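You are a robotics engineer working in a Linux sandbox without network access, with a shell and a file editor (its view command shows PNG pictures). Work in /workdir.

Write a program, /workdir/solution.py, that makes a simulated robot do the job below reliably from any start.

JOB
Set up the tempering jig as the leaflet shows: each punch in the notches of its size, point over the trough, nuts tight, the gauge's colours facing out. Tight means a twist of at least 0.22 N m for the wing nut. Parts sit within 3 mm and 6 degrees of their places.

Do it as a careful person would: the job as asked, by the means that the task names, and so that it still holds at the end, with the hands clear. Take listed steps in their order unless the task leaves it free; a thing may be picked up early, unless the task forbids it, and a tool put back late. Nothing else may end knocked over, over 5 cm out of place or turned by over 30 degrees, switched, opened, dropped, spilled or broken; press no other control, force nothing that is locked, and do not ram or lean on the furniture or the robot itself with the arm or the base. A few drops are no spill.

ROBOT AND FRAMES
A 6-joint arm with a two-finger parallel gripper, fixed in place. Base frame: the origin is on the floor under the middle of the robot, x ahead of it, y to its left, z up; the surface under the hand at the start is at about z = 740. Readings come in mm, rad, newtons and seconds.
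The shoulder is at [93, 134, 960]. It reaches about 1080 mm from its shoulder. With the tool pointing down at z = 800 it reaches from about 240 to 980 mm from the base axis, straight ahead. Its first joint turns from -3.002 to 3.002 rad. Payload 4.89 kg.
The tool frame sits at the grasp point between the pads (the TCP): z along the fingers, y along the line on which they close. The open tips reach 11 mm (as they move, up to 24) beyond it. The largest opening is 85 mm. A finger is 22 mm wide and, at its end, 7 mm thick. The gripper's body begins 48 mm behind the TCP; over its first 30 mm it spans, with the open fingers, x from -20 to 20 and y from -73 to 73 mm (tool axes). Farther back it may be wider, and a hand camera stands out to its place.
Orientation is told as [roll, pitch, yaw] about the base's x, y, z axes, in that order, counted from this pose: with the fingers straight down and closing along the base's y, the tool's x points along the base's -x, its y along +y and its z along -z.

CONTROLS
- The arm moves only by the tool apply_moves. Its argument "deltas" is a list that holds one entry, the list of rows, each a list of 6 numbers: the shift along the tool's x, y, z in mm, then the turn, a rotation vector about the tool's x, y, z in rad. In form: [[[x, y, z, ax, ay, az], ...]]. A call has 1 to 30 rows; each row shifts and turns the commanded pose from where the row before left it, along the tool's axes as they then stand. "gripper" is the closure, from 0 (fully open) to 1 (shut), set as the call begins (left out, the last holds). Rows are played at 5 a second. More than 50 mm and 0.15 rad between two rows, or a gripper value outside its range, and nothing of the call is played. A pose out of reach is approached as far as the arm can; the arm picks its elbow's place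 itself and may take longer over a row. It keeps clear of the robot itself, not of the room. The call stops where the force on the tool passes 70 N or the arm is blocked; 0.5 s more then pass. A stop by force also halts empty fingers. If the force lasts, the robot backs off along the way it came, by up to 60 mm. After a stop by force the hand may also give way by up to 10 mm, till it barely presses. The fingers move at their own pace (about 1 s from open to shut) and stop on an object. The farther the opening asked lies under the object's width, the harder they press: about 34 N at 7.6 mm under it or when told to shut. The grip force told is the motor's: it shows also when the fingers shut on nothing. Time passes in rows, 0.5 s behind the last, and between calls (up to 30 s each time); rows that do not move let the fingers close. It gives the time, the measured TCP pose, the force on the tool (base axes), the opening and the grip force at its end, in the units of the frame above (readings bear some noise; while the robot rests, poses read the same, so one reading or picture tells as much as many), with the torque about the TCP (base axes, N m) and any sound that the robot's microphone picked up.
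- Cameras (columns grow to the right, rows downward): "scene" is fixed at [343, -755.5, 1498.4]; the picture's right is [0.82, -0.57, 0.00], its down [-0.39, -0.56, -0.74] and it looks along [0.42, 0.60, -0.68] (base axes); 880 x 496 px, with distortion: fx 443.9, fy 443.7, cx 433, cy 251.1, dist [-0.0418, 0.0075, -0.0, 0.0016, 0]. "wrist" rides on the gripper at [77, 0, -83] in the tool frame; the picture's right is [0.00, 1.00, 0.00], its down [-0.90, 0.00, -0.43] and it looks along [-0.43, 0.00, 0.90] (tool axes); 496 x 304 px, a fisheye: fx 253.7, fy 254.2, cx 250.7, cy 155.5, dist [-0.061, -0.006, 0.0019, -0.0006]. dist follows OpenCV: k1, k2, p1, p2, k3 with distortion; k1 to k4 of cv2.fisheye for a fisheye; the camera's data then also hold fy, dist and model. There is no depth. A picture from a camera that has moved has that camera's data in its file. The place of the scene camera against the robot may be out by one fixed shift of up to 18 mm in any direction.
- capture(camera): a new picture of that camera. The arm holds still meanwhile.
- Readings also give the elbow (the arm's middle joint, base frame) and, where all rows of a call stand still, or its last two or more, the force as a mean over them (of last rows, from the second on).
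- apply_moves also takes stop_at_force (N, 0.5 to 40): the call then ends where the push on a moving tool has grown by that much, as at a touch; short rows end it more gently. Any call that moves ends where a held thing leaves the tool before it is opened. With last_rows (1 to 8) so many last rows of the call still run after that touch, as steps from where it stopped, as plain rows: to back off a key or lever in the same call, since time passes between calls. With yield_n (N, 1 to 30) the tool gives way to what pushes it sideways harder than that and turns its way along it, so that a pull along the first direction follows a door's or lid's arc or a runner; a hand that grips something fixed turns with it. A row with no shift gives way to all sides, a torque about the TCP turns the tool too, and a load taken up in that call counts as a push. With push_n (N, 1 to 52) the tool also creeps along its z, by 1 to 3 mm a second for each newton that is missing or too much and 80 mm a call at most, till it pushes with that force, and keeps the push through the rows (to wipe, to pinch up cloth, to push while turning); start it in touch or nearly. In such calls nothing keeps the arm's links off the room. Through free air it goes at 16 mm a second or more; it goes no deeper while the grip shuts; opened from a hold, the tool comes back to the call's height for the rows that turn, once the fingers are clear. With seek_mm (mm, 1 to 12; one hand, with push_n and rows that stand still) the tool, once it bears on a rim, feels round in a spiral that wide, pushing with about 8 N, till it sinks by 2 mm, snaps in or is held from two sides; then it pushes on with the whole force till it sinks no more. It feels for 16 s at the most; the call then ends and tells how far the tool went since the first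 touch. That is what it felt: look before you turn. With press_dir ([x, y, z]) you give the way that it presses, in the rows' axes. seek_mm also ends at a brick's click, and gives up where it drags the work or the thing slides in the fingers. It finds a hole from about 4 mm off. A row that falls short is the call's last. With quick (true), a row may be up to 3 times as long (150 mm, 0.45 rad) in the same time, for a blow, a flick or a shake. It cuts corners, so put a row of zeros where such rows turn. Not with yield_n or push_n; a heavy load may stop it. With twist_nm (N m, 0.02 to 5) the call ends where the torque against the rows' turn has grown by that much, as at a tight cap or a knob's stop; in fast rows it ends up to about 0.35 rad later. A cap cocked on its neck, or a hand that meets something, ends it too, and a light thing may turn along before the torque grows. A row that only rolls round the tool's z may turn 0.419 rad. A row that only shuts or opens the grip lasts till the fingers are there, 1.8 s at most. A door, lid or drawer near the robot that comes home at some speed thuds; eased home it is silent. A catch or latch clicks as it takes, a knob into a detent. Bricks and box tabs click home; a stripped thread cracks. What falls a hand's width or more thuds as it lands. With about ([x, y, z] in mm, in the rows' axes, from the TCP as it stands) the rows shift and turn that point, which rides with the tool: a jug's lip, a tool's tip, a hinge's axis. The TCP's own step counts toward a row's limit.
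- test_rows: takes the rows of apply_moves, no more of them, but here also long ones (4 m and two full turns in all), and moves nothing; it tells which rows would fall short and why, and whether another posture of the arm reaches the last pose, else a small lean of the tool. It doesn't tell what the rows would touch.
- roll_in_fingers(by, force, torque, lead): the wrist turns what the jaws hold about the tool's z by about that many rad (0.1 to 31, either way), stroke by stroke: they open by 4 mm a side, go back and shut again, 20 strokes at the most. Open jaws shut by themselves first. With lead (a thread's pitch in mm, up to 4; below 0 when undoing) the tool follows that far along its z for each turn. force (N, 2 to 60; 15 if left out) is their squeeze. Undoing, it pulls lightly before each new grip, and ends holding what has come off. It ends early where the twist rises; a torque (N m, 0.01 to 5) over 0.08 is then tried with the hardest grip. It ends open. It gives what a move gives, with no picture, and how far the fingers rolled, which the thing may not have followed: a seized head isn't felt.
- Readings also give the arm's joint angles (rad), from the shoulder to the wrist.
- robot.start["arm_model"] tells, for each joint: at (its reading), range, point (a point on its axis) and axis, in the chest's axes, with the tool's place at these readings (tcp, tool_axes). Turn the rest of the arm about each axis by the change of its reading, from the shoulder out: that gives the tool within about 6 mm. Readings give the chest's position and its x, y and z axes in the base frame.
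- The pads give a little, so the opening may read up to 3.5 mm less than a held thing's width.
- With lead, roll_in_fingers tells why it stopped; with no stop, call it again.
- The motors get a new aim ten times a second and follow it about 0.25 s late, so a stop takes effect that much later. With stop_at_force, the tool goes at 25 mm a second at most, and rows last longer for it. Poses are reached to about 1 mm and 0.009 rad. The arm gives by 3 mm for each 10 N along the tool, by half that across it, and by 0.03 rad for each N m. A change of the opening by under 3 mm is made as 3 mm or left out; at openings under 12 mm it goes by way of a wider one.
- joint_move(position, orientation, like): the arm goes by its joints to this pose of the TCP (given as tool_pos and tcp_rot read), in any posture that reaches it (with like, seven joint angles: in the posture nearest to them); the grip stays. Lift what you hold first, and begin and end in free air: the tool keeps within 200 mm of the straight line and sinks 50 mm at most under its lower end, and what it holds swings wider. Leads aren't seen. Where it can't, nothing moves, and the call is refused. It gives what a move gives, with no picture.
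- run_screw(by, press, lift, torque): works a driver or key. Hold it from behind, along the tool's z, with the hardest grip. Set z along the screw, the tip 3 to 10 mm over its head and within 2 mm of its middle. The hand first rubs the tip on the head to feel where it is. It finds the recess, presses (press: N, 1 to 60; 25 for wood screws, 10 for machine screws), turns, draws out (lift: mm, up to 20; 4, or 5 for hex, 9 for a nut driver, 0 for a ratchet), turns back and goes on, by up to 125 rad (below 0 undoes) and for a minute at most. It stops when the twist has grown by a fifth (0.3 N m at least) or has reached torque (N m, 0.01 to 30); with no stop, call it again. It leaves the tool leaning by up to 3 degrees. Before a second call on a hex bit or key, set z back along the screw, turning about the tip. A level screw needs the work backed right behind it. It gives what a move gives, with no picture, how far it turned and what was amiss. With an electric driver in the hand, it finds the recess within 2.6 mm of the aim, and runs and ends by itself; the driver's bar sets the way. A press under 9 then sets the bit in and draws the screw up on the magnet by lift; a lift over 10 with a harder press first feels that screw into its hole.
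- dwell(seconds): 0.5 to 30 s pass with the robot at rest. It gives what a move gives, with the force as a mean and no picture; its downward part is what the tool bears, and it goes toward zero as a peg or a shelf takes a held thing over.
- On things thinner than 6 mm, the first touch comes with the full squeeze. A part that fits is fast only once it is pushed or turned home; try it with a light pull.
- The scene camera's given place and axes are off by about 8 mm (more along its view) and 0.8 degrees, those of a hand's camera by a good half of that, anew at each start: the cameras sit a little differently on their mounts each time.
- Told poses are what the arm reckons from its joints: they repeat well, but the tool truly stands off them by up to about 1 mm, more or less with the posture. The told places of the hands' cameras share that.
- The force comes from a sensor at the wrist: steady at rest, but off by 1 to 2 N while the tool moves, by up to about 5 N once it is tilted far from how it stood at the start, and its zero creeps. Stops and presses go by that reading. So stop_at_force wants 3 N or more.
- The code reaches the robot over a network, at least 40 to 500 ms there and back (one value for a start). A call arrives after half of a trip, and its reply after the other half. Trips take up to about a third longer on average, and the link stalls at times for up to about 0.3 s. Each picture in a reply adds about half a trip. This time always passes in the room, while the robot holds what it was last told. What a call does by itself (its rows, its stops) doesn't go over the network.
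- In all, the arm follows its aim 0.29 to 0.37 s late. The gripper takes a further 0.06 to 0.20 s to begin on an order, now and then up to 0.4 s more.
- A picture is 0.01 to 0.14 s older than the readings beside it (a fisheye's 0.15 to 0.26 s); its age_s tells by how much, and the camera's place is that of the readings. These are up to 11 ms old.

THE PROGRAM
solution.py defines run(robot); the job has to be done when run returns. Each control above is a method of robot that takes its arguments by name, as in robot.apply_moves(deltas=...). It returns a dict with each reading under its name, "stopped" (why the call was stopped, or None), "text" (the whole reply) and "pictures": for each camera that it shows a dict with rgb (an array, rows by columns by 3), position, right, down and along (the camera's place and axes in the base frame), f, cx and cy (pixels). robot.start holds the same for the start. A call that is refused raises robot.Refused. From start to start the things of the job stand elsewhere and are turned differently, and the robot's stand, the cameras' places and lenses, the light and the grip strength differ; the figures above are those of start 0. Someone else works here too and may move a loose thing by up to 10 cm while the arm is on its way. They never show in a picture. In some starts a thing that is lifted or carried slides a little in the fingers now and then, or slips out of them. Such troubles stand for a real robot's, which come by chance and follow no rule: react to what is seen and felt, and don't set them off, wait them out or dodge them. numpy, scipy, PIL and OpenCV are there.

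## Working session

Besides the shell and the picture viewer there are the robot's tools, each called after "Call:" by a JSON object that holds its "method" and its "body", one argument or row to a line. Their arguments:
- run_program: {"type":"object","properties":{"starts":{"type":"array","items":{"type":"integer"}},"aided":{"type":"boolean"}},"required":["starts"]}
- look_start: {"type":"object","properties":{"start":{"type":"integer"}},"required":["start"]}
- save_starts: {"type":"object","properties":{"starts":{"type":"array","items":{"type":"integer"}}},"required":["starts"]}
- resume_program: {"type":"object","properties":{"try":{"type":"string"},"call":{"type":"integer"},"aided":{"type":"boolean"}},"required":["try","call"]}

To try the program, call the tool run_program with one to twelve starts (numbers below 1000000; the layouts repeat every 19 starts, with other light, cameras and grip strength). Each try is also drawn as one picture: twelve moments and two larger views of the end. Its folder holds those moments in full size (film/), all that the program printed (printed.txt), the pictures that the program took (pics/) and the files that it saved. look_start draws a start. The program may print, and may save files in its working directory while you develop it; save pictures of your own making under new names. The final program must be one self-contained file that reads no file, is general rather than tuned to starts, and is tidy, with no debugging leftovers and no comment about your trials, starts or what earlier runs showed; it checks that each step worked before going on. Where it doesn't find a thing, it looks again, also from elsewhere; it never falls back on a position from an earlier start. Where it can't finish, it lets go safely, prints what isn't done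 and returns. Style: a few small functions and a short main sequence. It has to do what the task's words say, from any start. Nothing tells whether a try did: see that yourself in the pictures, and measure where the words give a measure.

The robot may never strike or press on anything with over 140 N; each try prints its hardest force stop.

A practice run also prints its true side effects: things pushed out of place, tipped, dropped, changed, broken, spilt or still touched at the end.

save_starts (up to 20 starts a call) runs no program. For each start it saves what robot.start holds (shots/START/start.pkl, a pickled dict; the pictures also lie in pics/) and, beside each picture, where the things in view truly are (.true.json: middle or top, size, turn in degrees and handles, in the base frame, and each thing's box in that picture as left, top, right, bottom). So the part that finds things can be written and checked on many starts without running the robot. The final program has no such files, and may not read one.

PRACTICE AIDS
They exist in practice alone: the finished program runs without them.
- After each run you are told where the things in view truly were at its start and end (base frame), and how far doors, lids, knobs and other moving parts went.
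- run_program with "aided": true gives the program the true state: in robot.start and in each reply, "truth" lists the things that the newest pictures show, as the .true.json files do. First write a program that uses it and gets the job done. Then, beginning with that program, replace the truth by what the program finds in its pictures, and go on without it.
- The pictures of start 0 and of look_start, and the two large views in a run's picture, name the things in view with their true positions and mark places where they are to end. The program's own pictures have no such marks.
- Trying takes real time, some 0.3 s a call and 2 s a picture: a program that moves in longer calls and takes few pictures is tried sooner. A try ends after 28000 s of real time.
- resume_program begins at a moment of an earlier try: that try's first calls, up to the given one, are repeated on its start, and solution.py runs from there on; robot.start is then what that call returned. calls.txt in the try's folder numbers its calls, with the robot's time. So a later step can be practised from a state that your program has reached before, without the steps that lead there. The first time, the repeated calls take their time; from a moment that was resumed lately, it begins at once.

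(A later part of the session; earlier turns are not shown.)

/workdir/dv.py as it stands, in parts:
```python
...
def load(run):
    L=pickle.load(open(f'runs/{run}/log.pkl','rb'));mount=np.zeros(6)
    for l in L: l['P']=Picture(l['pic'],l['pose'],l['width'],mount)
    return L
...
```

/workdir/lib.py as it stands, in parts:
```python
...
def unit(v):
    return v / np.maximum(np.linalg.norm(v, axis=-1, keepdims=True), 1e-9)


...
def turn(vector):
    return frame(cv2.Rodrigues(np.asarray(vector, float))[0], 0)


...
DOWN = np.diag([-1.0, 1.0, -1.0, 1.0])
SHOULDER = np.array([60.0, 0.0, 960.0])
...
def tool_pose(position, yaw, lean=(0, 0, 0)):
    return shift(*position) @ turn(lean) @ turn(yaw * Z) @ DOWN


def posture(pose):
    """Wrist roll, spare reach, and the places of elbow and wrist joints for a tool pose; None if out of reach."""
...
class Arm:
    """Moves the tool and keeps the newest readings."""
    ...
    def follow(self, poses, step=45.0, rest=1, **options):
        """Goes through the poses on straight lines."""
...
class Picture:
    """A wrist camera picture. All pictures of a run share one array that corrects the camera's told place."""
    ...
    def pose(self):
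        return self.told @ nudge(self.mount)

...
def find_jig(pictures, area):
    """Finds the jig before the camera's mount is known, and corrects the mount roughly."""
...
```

```bash
cd /workdir; cat src/f_finding.py; cat dev/exp1.py; cat t4.py; cat build.py; cat dv.py
```

```text
# ---------------------------------------------------------------- finding things

CELL = 2.0


def ramp(values, low, high):
    return np.clip((values - low) / (high - low), 0, 1)


def tints(picture):
    """Per pixel, how much it is grey, red, yellow or pale wood, judged against the table round it."""
    if 'tints' not in picture.cache:
        red, green, blue = cv2.split(np.log(cv2.GaussianBlur(picture.rgb.astype(np.float32), (0, 0), 0.8) + 6))
        colour = np.dstack([(red + green + blue) / 3, red - blue, green - (red + blue) / 2])
        small, usable = cv2.GaussianBlur(colour, (0, 0), 1.2)[::4, ::4], picture.usable[::4, ::4] > 0
        wood = usable & (small[..., 0] > 3) & (abs(small[..., 1] - 0.7) < 0.35) & (abs(small[..., 2] - 0.07) < 0.08)
        table = np.median(small[wood], 0) if wood.any() else np.array([4.3, 0.65, 0.07])
        weight = wood * np.exp(-np.square((small - table) / (0.9, 0.25, 0.05)).sum(2))
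        for _ in range(4):
            total = cv2.GaussianBlur(np.dstack([small, 1 + 0 * weight]) * weight[..., None], (0, 0), 8)
            local = (total[..., :3] + 1e-3 * table) / (total[..., 3:] + 1e-3)
            change = small - local
            change[..., 0] = np.maximum(change[..., 0], -0.3 * change[..., 0])
            weight = usable * np.exp(-np.square(change / (0.2, 0.15, 0.04)).sum(2))
        light, warm, leaf = cv2.split(colour - cv2.resize(local, colour.shape[1::-1]).astype(np.float32))
        picture.cache['tints'] = np.dstack([
            ramp(-warm, 0.12, 0.32), ramp(warm, 0.1, 0.3) * ramp(-leaf, 0.01, 0.06),
            np.maximum(ramp(leaf, 0.04, 0.1), ramp(light, 0.25, 0.5) * ramp(-warm, 0.1, 0.3)),
            ramp(light, 0.15, 0.35) * ramp(leaf, -0.03, 0.0)]).astype(np.float32)
    return picture.cache['tints']


def grid(area, cell=CELL):
    (x0, x1), (y0, y1) = area
    return np.stack(np.meshgrid(np.arange(x0, x1, cell), np.arange(y0, y1, cell), indexing='ij'), -1)


def tint_map(pictures, area, height):
    """The pictures' tints laid onto a level plane and blended; near and steep views count most."""
    places = grid(area)
    points = np.dstack([places, np.full(places.shape[:2], height)])
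    total, weights = 0, 1e-9
    for picture in pictures:
        pixels = picture.project(points)
        weight = picture.shows(pixels) * (200 / np.linalg.norm(points - picture.pose[:3, 3], axis=2)) ** 6
        total, weights = total + picture.sample(tints(picture), pixels) * weight[..., None], weights + weight
    return (total / weights[..., None]).astype(np.float32)


def footprint(kind, pose):
    """A filter that answers to the kind's footprint with bare table round it."""
    solids = [apply(pose, solid.reshape(-1, 3))[:, :2] / CELL for solid in kind.shape.solids]
    half = np.ceil(np.max([abs(solid).max(0) for solid in solids], 0)).astype(int) + 6
    inside = np.zeros(4 * (2 * half + 1), np.uint8)
    for solid in solids:
        cv2.fillConvexPoly(inside, cv2.convexHull(np.round(4 * (solid + half) + 1.5).astype(np.int32)[:, ::-1]), 1)
    apart = cv2.distanceTransform(1 - inside, cv2.DIST_L2, 3) * CELL / 4
    border = (apart > 2) & (apart < 10)
    weights = (inside / inside.sum() - 0.8 * border / border.sum()).astype(np.float32)
    return cv2.resize(weights, None, fx=0.25, fy=0.25, interpolation=cv2.INTER_AREA) * 16


def guesses(kind, maps, area, taken, table):
    """Poses at which the kind's footprint matches the tint maps best, apart from those on things already taken."""
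    found = []
    for rest, (_, alike, level) in enumerate(kind.rests):
        tint = np.ascontiguousarray(maps[level][..., kind.tint])
        count = int(np.clip(PI * kind.shape.radius / 3, 24, 120) / alike) if alike else 1
        yaws = np.arange(count) * 2 * PI / max(alike, 1) / count
        best, index = np.full(tint.shape, -1.0, np.float32), np.zeros(tint.shape, np.uint8)
        for number, yaw in enumerate(yaws):
            match = cv2.filter2D(tint, -1, footprint(kind, kind.resting(rest, 0, 0, yaw, 0)))
            index[match > best] = number
            best = np.maximum(best, match)
        peaks = np.argwhere((best == ndimage.maximum_filter(best, 9)) & (best > 0.25))
        poses = (kind.resting(rest, area[0][0] + i * CELL, area[1][0] + j * CELL, yaws[index[i, j]], table)
                 for i, j in sorted(peaks, key=lambda peak: -best[tuple(peak)]))
        free = (pose for pose in poses if not any(overlaps(Thing(kind, pose), thing) for thing in taken))
        for pose in itertools.islice(free, 10):
            found += [pose, frame(np.diag([-1, -1, 1]) @ pose[:3, :3], pose[:3, 3])][:2 if alike == 1 else 1]
    return found


def nearest_views(pictures, kind, pose, count=4):
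    """The pictures that show a thing best."""
    points = apply(pose, kind.shape.points[::7])
    worth = [np.mean(picture.shows(picture.project(points)) / np.linalg.norm(points - picture.pose[:3, 3], axis=1) ** 2)
             for picture in pictures]
    return [pictures[i] for i in np.argsort(worth)[::-1][:count] if worth[i] > 0.3 * max(worth)]


def silhouette(picture, shape, pose):
    mask = np.zeros_like(picture.usable)
    for solid in shape.solids:
        edges = np.linspace(solid, np.roll(solid, 1, 1), 3).reshape(-1, 3)
        cv2.fillConvexPoly(mask, cv2.convexHull(np.round(picture.project(apply(pose, edges))).astype(np.int32)), 1)
    return mask


def tint_contrast(kind, pose, pictures):
    """How much more the kind's tint shows on a thing than just outside it."""
    inner, outer = [], []
    for picture in pictures:
        mask, tint = silhouette(picture, kind.shape, pose), tints(picture)[..., kind.tint]
        border = cv2.dilate(mask, np.ones((9, 9))) - cv2.dilate(mask, np.ones((3, 3)))
        inner.append(tint[mask & picture.usable > 0])
        outer.append(tint[border & picture.usable > 0])
    inner, outer = np.concatenate(inner), np.concatenate(outer)
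    return inner.mean() - 0.5 * outer.mean() if len(inner) and len(outer) else 0.0


def judge(kind, pose, pictures, others, reaches=COARSE):
    """Fits a kind to the pictures from a first guess and rates the result."""
    views = nearest_views(pictures, kind, pose)
    if not views:
        return Thing(kind, pose)
    rolls = kind.name == 'nut' and abs(pose[2, 2]) < 0.5
    axes = turn(heading(pose[:3, 2]) * Z)[:3, :3]
    spread = (8, 8, 0.3, 0.15 if rolls else 1e-4, 0.03 if rolls else 1e-4, 0.3)
    pose, support = fit(kind.shape, pose, views, spread, reaches, others, axes)
    return Thing(kind, pose, support * np.sqrt(max(tint_contrast(kind, pose, views), 0)))


def overlaps(first, second):
    if np.linalg.norm(first.middle - second.middle) > first.kind.shape.radius + second.kind.shape.radius:
        return False
    for a, b in ((first, second), (second, first)):
        points = np.r_[a.kind.shape.points[::3], [a.kind.shape.middle]]
        if np.mean(b.kind.shape.depth(apply(inverse(b.pose) @ a.pose, points)) > -1.5) > 0.12:
            return True
    return False


def find(wanted, pictures, area, known, table):
    """Finds up to the wanted number of each kind in an area of the table, apart from the things that are known."""
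    levels = {level for kind in wanted for _, _, level in kind.rests}
    maps = {level: tint_map(pictures, area, table + level) for level in levels}
    found = []
    for low, high in ((100, 1000), (37, 100), (0, 37)):
        taken, tried = known + found, []
        for kind in (kind for kind in wanted if low < kind.shape.radius <= high):
            others = [thing.model for thing in taken if thing.kind is not JIG]
            tried += [judge(kind, pose, pictures, others) for pose in guesses(kind, maps, area, taken, table)]
        for thing in sorted(tried, key=lambda thing: -thing.merit):
            room = wanted[thing.kind] > sum(other.kind is thing.kind for other in found)
            if thing.merit > 0.3 and room and not any(overlaps(thing, other) for other in known + found):
                found.append(thing)
    return found


def find_jig(pictures, area):
    """Finds the jig before the camera's mount is known, and corrects the mount roughly."""
    mount, tried = pictures[0].mount, []
    for pose in guesses(JIG, {8: tint_map(pictures, area, TABLE + 8)}, area, [], TABLE)[:6]:
        views = nearest_views(pictures, JIG, pose, 8)
        mount[:] = 0
        pose = calibrate(JIG.shape, pose, views)
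        tried.append((judge(JIG, pose, views, (), FINE), mount.copy()))
    if not tried or max(jig.merit for jig, _ in tried) < 0.25:
        raise Trouble('the jig is not in sight')
    jig, mount[:] = max(tried, key=lambda attempt: attempt[0].merit)
    return jig
import pickle,time
np.set_printoptions(suppress=True,linewidth=170,precision=2)
LOG=[]
def snap(arm,tag):
    o=arm.robot.capture(camera='wrist')
    LOG.append(dict(tag=tag,pic=o['pictures']['wrist'],truth=o.get('truth'),pose=arm.pose,width=arm.width))
CAM=np.array([77,0,-83.]);LOOK=unit(np.array([-0.43,0,0.903]))
def view(target,yaw,dist,pitch=0):
    T=turn(yaw*Z)@turn(pitch*Y)@DOWN
    T[:3,3]=np.array(target,float)-T[:3,:3]@(LOOK*dist+CAM)
    return T
def survey_poses():
    out=[]
    for r,pitch,azs in ((450,0.3,(0.8,0.3,-0.2,-0.7,-1.15)),(640,0.15,(-1.0,-0.65,-0.3,0.05,0.4,0.72)),(810,0,(0.55,0.25,-0.05,-0.35,-0.6,-0.82))):
        for a in azs:
            T=turn(a*Z)@turn(pitch*Y)@DOWN
            T[:3,3]=SHOULDER+[(r-(70 if pitch>.2 else 0))*np.cos(a),(r-(70 if pitch>.2 else 0))*np.sin(a),55]
            out.append(T)
    return out
def run(robot):
    t0=time.time()
    arm=Arm(robot)
    jig=[t for t in robot.start['truth'] if 'jig base' in t['name']][0]
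    print(jig, time.time())
    J=np.array(jig['centre'],float);J[2]=740
    for T in survey_poses():
        if posture(T) is None: print('unreach',T[:3,3]);continue
        arm.follow([T],rest=2);d=difference(T,arm.pose);print('err',d[:3],d[3:]*1000,arm.reply['joint angles'],round(posture(T)['roll'],3));snap(arm,'survey')
    arm.follow([tool_pose([J[0],J[1],1015],0)])
    for dx,dy,yaw,dist,pitch in ((0,0,0,250,0),(20,90,0.3,200,0),(0,80,1.57,200,0),(0,-80,2.4,210,0),(0,-80,-1.57,200,0),(20,-90,-0.3,200,0),(0,0,0,200,-0.5),(0,0,0,200,0.5)):
        T=view(J+[dx,dy,20],yaw,dist,pitch);T[2,3]=max(T[2,3],865)
        if posture(T) is None: print('unreach',T[:3,3]);continue
        arm.follow([T],rest=2);snap(arm,'jig')
    arm.follow([tool_pose(J+[-30,0,120],0)])
    for w in (85,40,0):
        arm.follow([tool_pose(J+[-30,0,42],0)],opening=w,rest=6)
        f0=arm.force
        arm.follow([tool_pose(J+[-30,0,10],0)],step=1.5,rest=0,stop_at_force=4)
        a=arm.pose[2,3],arm.force-f0,arm.reply['stopped']
        arm.note(robot.dwell(seconds=0.5))
        print('TOUCH',w,arm.width,a,arm.pose[2,3],arm.force-f0)
        arm.follow([tool_pose(J+[-30,0,42],0)])
    if abs(J[0]-695)<2 and abs(J[1]+55)<2:
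        arm.follow([tool_pose(J+[-30,0,120],0),tool_pose([430,-330,860],0)])
        for w in (85,60,40,20,0):
            arm.follow([tool_pose([430,-330,772],0)],opening=w,rest=6);f0=arm.force
            snap(arm,'hand')
            arm.follow([tool_pose([430,-330,742],0)],step=1.5,rest=0,stop_at_force=4)
            a=arm.pose[2,3],arm.force-f0,arm.reply['stopped']
            print(arm.reply['text'])
            arm.note(robot.dwell(seconds=0.5))
            print('TABLE',w,arm.width,a,arm.pose[2,3],arm.force-f0)
            arm.follow([tool_pose([430,-330,772],0)])
        arm.follow([tool_pose([430,-330,860],0),tool_pose(J+[0,0,120],1.57)],rest=3)
        for k in range(6):
            P=arm.pose;res=[]
            for s in (1,1,1,1,-1,-1,-1,-1):
                r=np.zeros(6);r[k]=s*(0.3 if k<3 else 0.002);arm.play([r,np.zeros(6)]);d=difference(P,arm.pose);res.append(d[k]*(1 if k<3 else 1000))
            print('small',k,np.array(res),d[:3],d[3:]*1000)
    arm.follow([tool_pose(J+[-30,0,200],0)])
    pickle.dump(LOG,open('log.pkl','wb'));print('real',time.time()-t0,time.time())
from dv import *
import sys
AREA=((200,1130),(-900,620))
def topview(pics,area,things,z=748):
    G=grid(area,1.25);pts=np.dstack([G,np.full(G.shape[:2],z)]);tot=0;W=1e-12
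    for p in pics:
        px=p.project(pts);w=p.shows(px)*(300/np.linalg.norm(pts-p.pose[:3,3],axis=2))**30;tot=tot+p.sample(p.rgb.astype(np.float32),px)*w[...,None];W=W+w
    im=np.ascontiguousarray(np.clip(255*(tot/W[...,None]/255)**.7,0,255).astype(np.uint8)[::-1,::-1,::-1]);h,w=im.shape[:2]
    f=lambda P:np.c_[w-1-(P[:,1]-area[1][0])/1.25,h-1-(P[:,0]-area[0][0])/1.25]
    for t in things:
        for s in t.kind.shape.solids: cv2.polylines(im,[cv2.convexHull(np.round(f(apply(t.pose,s.reshape(-1,3)))).astype(np.int32))],True,(0,255,0),1)
        cv2.putText(im,f'{t.kind.name[:6]} {t.merit:.2f}',tuple(int(v) for v in f(t.middle[None])[0]+(8,-8)),0,.42,(255,255,0),1)
    return im
if __name__=='__main__':
  ims=[]
  for s in eval(sys.argv[1]):
    L=load(f'007_start{s}');t=time.time();S=[l['P'] for l in L if l['tag']=='survey']
    jig=find_jig(S,AREA);print(jig.pose[:3,3],S[0].mount*[1,1,1,1e3,1e3,1e3])
    jig.pose=calibrate(*jig.model,[l['P'] for l in L if l['tag']=='jig'])
    for l in L:l['P'].usable=l['P'].clear_of_hand(l['width']);l['P'].cache={}
    t1=time.time()-t
    F=find({k:k.count for k in [*FIXTURES,*KINDS.values()]},S,AREA,[jig],jig.pose[2,3])
    print(s,jig.pose[:3,3],round(jig.merit,2),len(F),round(t1),round(time.time()-t),S[0].mount*[1,1,1,1e3,1e3,1e3])
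    pickle.dump([(x.kind.name,x.pose) for x in [jig]+F]+[('mount',L[0]['P'].mount)],open(f'tmp/found{s}.pkl','wb'))
    ims.append(topview(S,AREA,[jig]+F)[:,:])
  montage(ims,'tmp/a.png',2,0.8)
import sys,glob
# usage: build.py [module letters] [dev files...]
letters=sys.argv[1]
s=''.join(open(f).read() for f in sorted(glob.glob('src/*.py')) if f[4] in letters or letters=='all')
open('lib.py','w').write(s)
for f in sys.argv[2:]: s+='\n\n'+open(f).read()
open('solution.py','w').write(s)
import pickle,time,glob
from lib import *
from montage import montage
np.set_printoptions(suppress=True,linewidth=170,precision=2)
def load(run):
    L=pickle.load(open(f'runs/{run}/log.pkl','rb'));mount=np.zeros(6)
    for l in L: l['P']=Picture(l['pic'],l['pose'],l['width'],mount)
    return L
def overlay(P,O,k=3,crop=None,g=1.4,mask=False,others=()):
    im=cv2.resize(cv2.cvtColor(P.rgb,cv2.COLOR_RGB2BGR),None,fx=k,fy=k,interpolation=cv2.INTER_CUBIC)
    im=np.clip(255*(im/255.)**(1/g),0,255).astype(np.uint8)
    if mask:
        m=cv2.resize(P.usable,None,fx=k,fy=k,interpolation=cv2.INTER_NEAREST);im[m==0,2]=np.minimum(255,im[m==0,2].astype(int)+60)
    for S,T in O:
        i,_=visible_edges(P,S,T,[o for o in list(O)+list(others) if o[1] is not T]);uv=P.project(apply(T,S.points[i]))
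        for p in uv: cv2.circle(im,tuple(int(v) for v in np.round(((p+.5)*k-.5)*16)),11,(0,255,0),-1,cv2.LINE_AA,4)
    if crop is not None:
        ctr=P.project(np.array(crop[0],float));M=np.float32([[1,0,crop[1]/2-ctr[0]*k],[0,1,crop[2]/2-ctr[1]*k]])
        im=cv2.warpAffine(im,M,(crop[1],crop[2]))
    return im
```

View /workdir/start0/pics/000_scene.png

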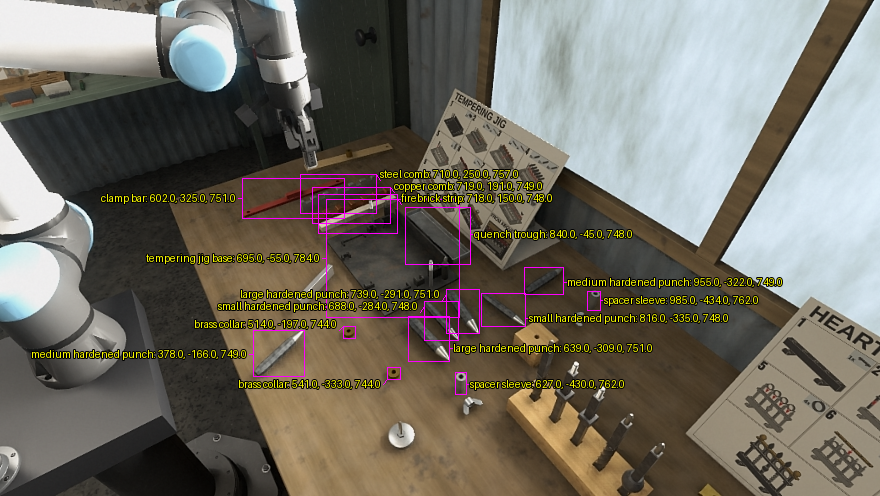

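```bash
cd /workdir; python t4.py "range(4)"; ls runs/007_start0; cat runs/007_start0/calls.txt | head
```

```text
[696.33 -52.74 740.54] [ 4.92 -1.31  2.72  6.28  4.73  3.3 ]
0 [696.28 -54.74 740.59] 0.56 21 5 23 [ 2.36 -2.05  3.13  3.57  4.64  7.  ]
[ 694.78 -105.27  740.04] [ 0.08  6.15  0.13 -3.11 -0.98 -1.09]
1 [ 694.39 -105.1   740.84] 0.46 21 5 22 [-0.38  5.76 -0.17 -3.19 -1.75  0.54]
[594.89  -5.13 740.92] [-5.02  2.14  4.57 -5.81 -1.13 -7.77]
2 [595.15  -4.66 740.79] 0.48 21 6 24 [-5.5   1.99  4.87 -5.92  0.18 -7.23]
[ 695.78 -105.03  740.51] [-0.72  1.09  1.82 -0.55 -2.59  4.22]
3 [ 695.46 -104.93  740.81] 0.64 21 5 24 [-1.25  0.87  1.67 -1.27 -1.32  4.3 ]
calls.txt
film
film.png
log.pkl
pics
printed.txt
solution.py
1 2.8 s apply_moves
2 3.2 s capture
3 5.8 s apply_moves
4 6.2 s capture
5 8.7 s apply_moves
6 9.1 s capture
7 11.7 s apply_moves
8 12.1 s capture
9 14.6 s apply_moves
10 15.0 s capture
```

View /workdir/tmp/a.png

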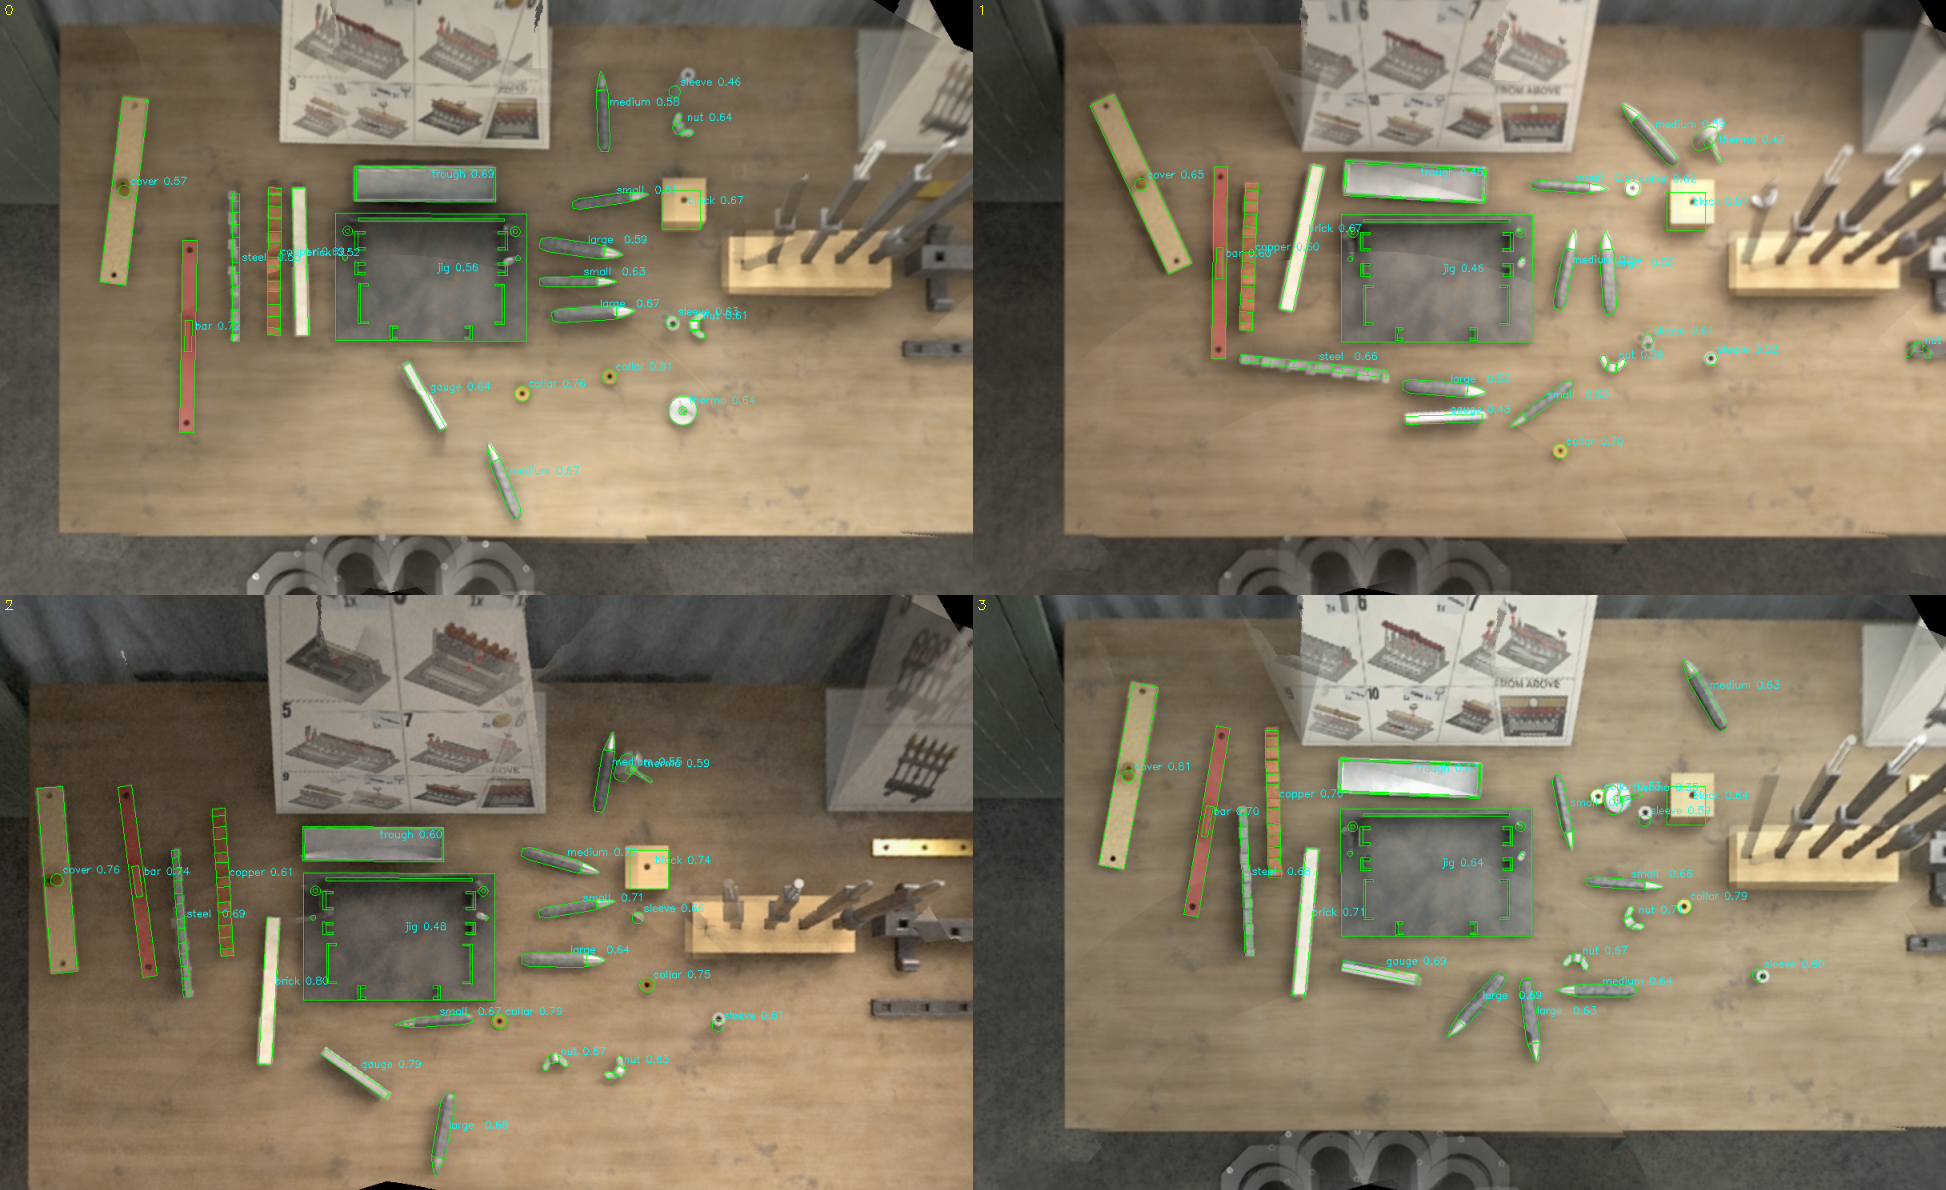

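```bash
cd /workdir; cat > dev/exp2.py <<'EOF'
import pickle,time
np.set_printoptions(suppress=True,linewidth=170,precision=2)
LOG=[]
AREA=((200,1130),(-900,620))
MOUNT=np.zeros(6)
def snap(arm,tag):
    o=arm.robot.capture(camera='wrist')
    LOG.append(dict(tag=tag,pic=o['pictures']['wrist'],pose=arm.pose,width=arm.width))
    return Picture(o['pictures']['wrist'],arm.pose,arm.width,MOUNT)
CAM=np.array([77,0,-83.]);LOOK=unit(np.array([-0.43,0,0.903]))
def view(target,yaw,dist,pitch=0):
    T=turn(yaw*Z)@turn(pitch*Y)@DOWN
    T[:3,3]=np.array(target,float)-T[:3,:3]@(LOOK*dist+CAM)
    return T
def survey_poses():
    out=[tool_pose((410,y,1015),0,0.15*Y) for y in (330,70,-190,-450,-700)]
    out+=[tool_pose((620,y,1015),0,0.1*Y) for y in (-620,-400,-150,100,350)]
    out+=[tool_pose(SHOULDER+(810*np.cos(a),810*np.sin(a),55),a) for a in (.55,.25,-.05,-.35,-.58,-.8)]
    return out
def run(robot):
    arm=Arm(robot);S=[]
    for T in survey_poses():
        if posture(T) is None: print('unreach',T[:3,3]);continue
        arm.follow([T],rest=2);S.append(snap(arm,'survey'))
    jig=find_jig(S,AREA);J=jig.pose[:3,3];print(J,jig.merit)
    arm.follow([tool_pose([J[0],J[1],1015],0)])
    for dx,dy,yaw,dist,pitch in ((0,0,0,250,0),(20,90,0.3,200,0),(0,80,1.57,200,0),(0,-80,2.4,210,0),(0,-80,-1.57,200,0),(20,-90,-0.3,200,0),(0,0,0,200,-0.5),(0,0,0,200,0.5)):
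        T=view(J+[dx,dy,20],yaw,dist,pitch);T[2,3]=max(T[2,3],865)
        if posture(T) is None: print('unreach',T[:3,3]);continue
        arm.follow([T],rest=2);snap(arm,'jig')
    pickle.dump(LOG,open('log.pkl','wb'))
EOF
python build.py all dev/exp2.py; python -c "
import json
t=json.load(open('shots/0/pics/000_scene.true.json')) if __import__('os').path.exists('shots/0/pics/000_scene.true.json') else None
import glob;print(glob.glob('shots/0/*')+glob.glob('shots/0/*/*'))
"; python -c "
import json,glob
for f in glob.glob('/workdir/shots/0/*/*.true.json')+glob.glob('/workdir/shots/0/*.true.json'):
    t=json.load(open(f));print(f,[x['name'] for x in (t if isinstance(t,list) else t['things'])])
"
```

```text
['shots/0/start.pkl', 'shots/0/pics', 'shots/0/pics/000_wrist.true.json', 'shots/0/pics/000_scene.png', 'shots/0/pics/000_wrist.json', 'shots/0/pics/000_scene.json', 'shots/0/pics/000_scene.true.json', 'shots/0/pics/000_wrist.png']
/workdir/shots/0/pics/000_wrist.true.json ['tempering jig base', 'firebrick strip', 'copper comb', 'steel comb', 'quench trough', 'small hardened punch', 'medium hardened punch', 'large hardened punch', 'large hardened punch', 'medium hardened punch', 'small hardened punch', 'clamp bar', 'spacer sleeve', 'brass collar', 'spacer sleeve', 'brass collar']
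/workdir/shots/0/pics/000_scene.true.json ['tempering jig base', 'firebrick strip', 'copper comb', 'steel comb', 'quench trough', 'small hardened punch', 'medium hardened punch', 'large hardened punch', 'large hardened punch', 'medium hardened punch', 'small hardened punch', 'clamp bar', 'spacer sleeve', 'brass collar', 'spacer sleeve', 'brass collar']
```

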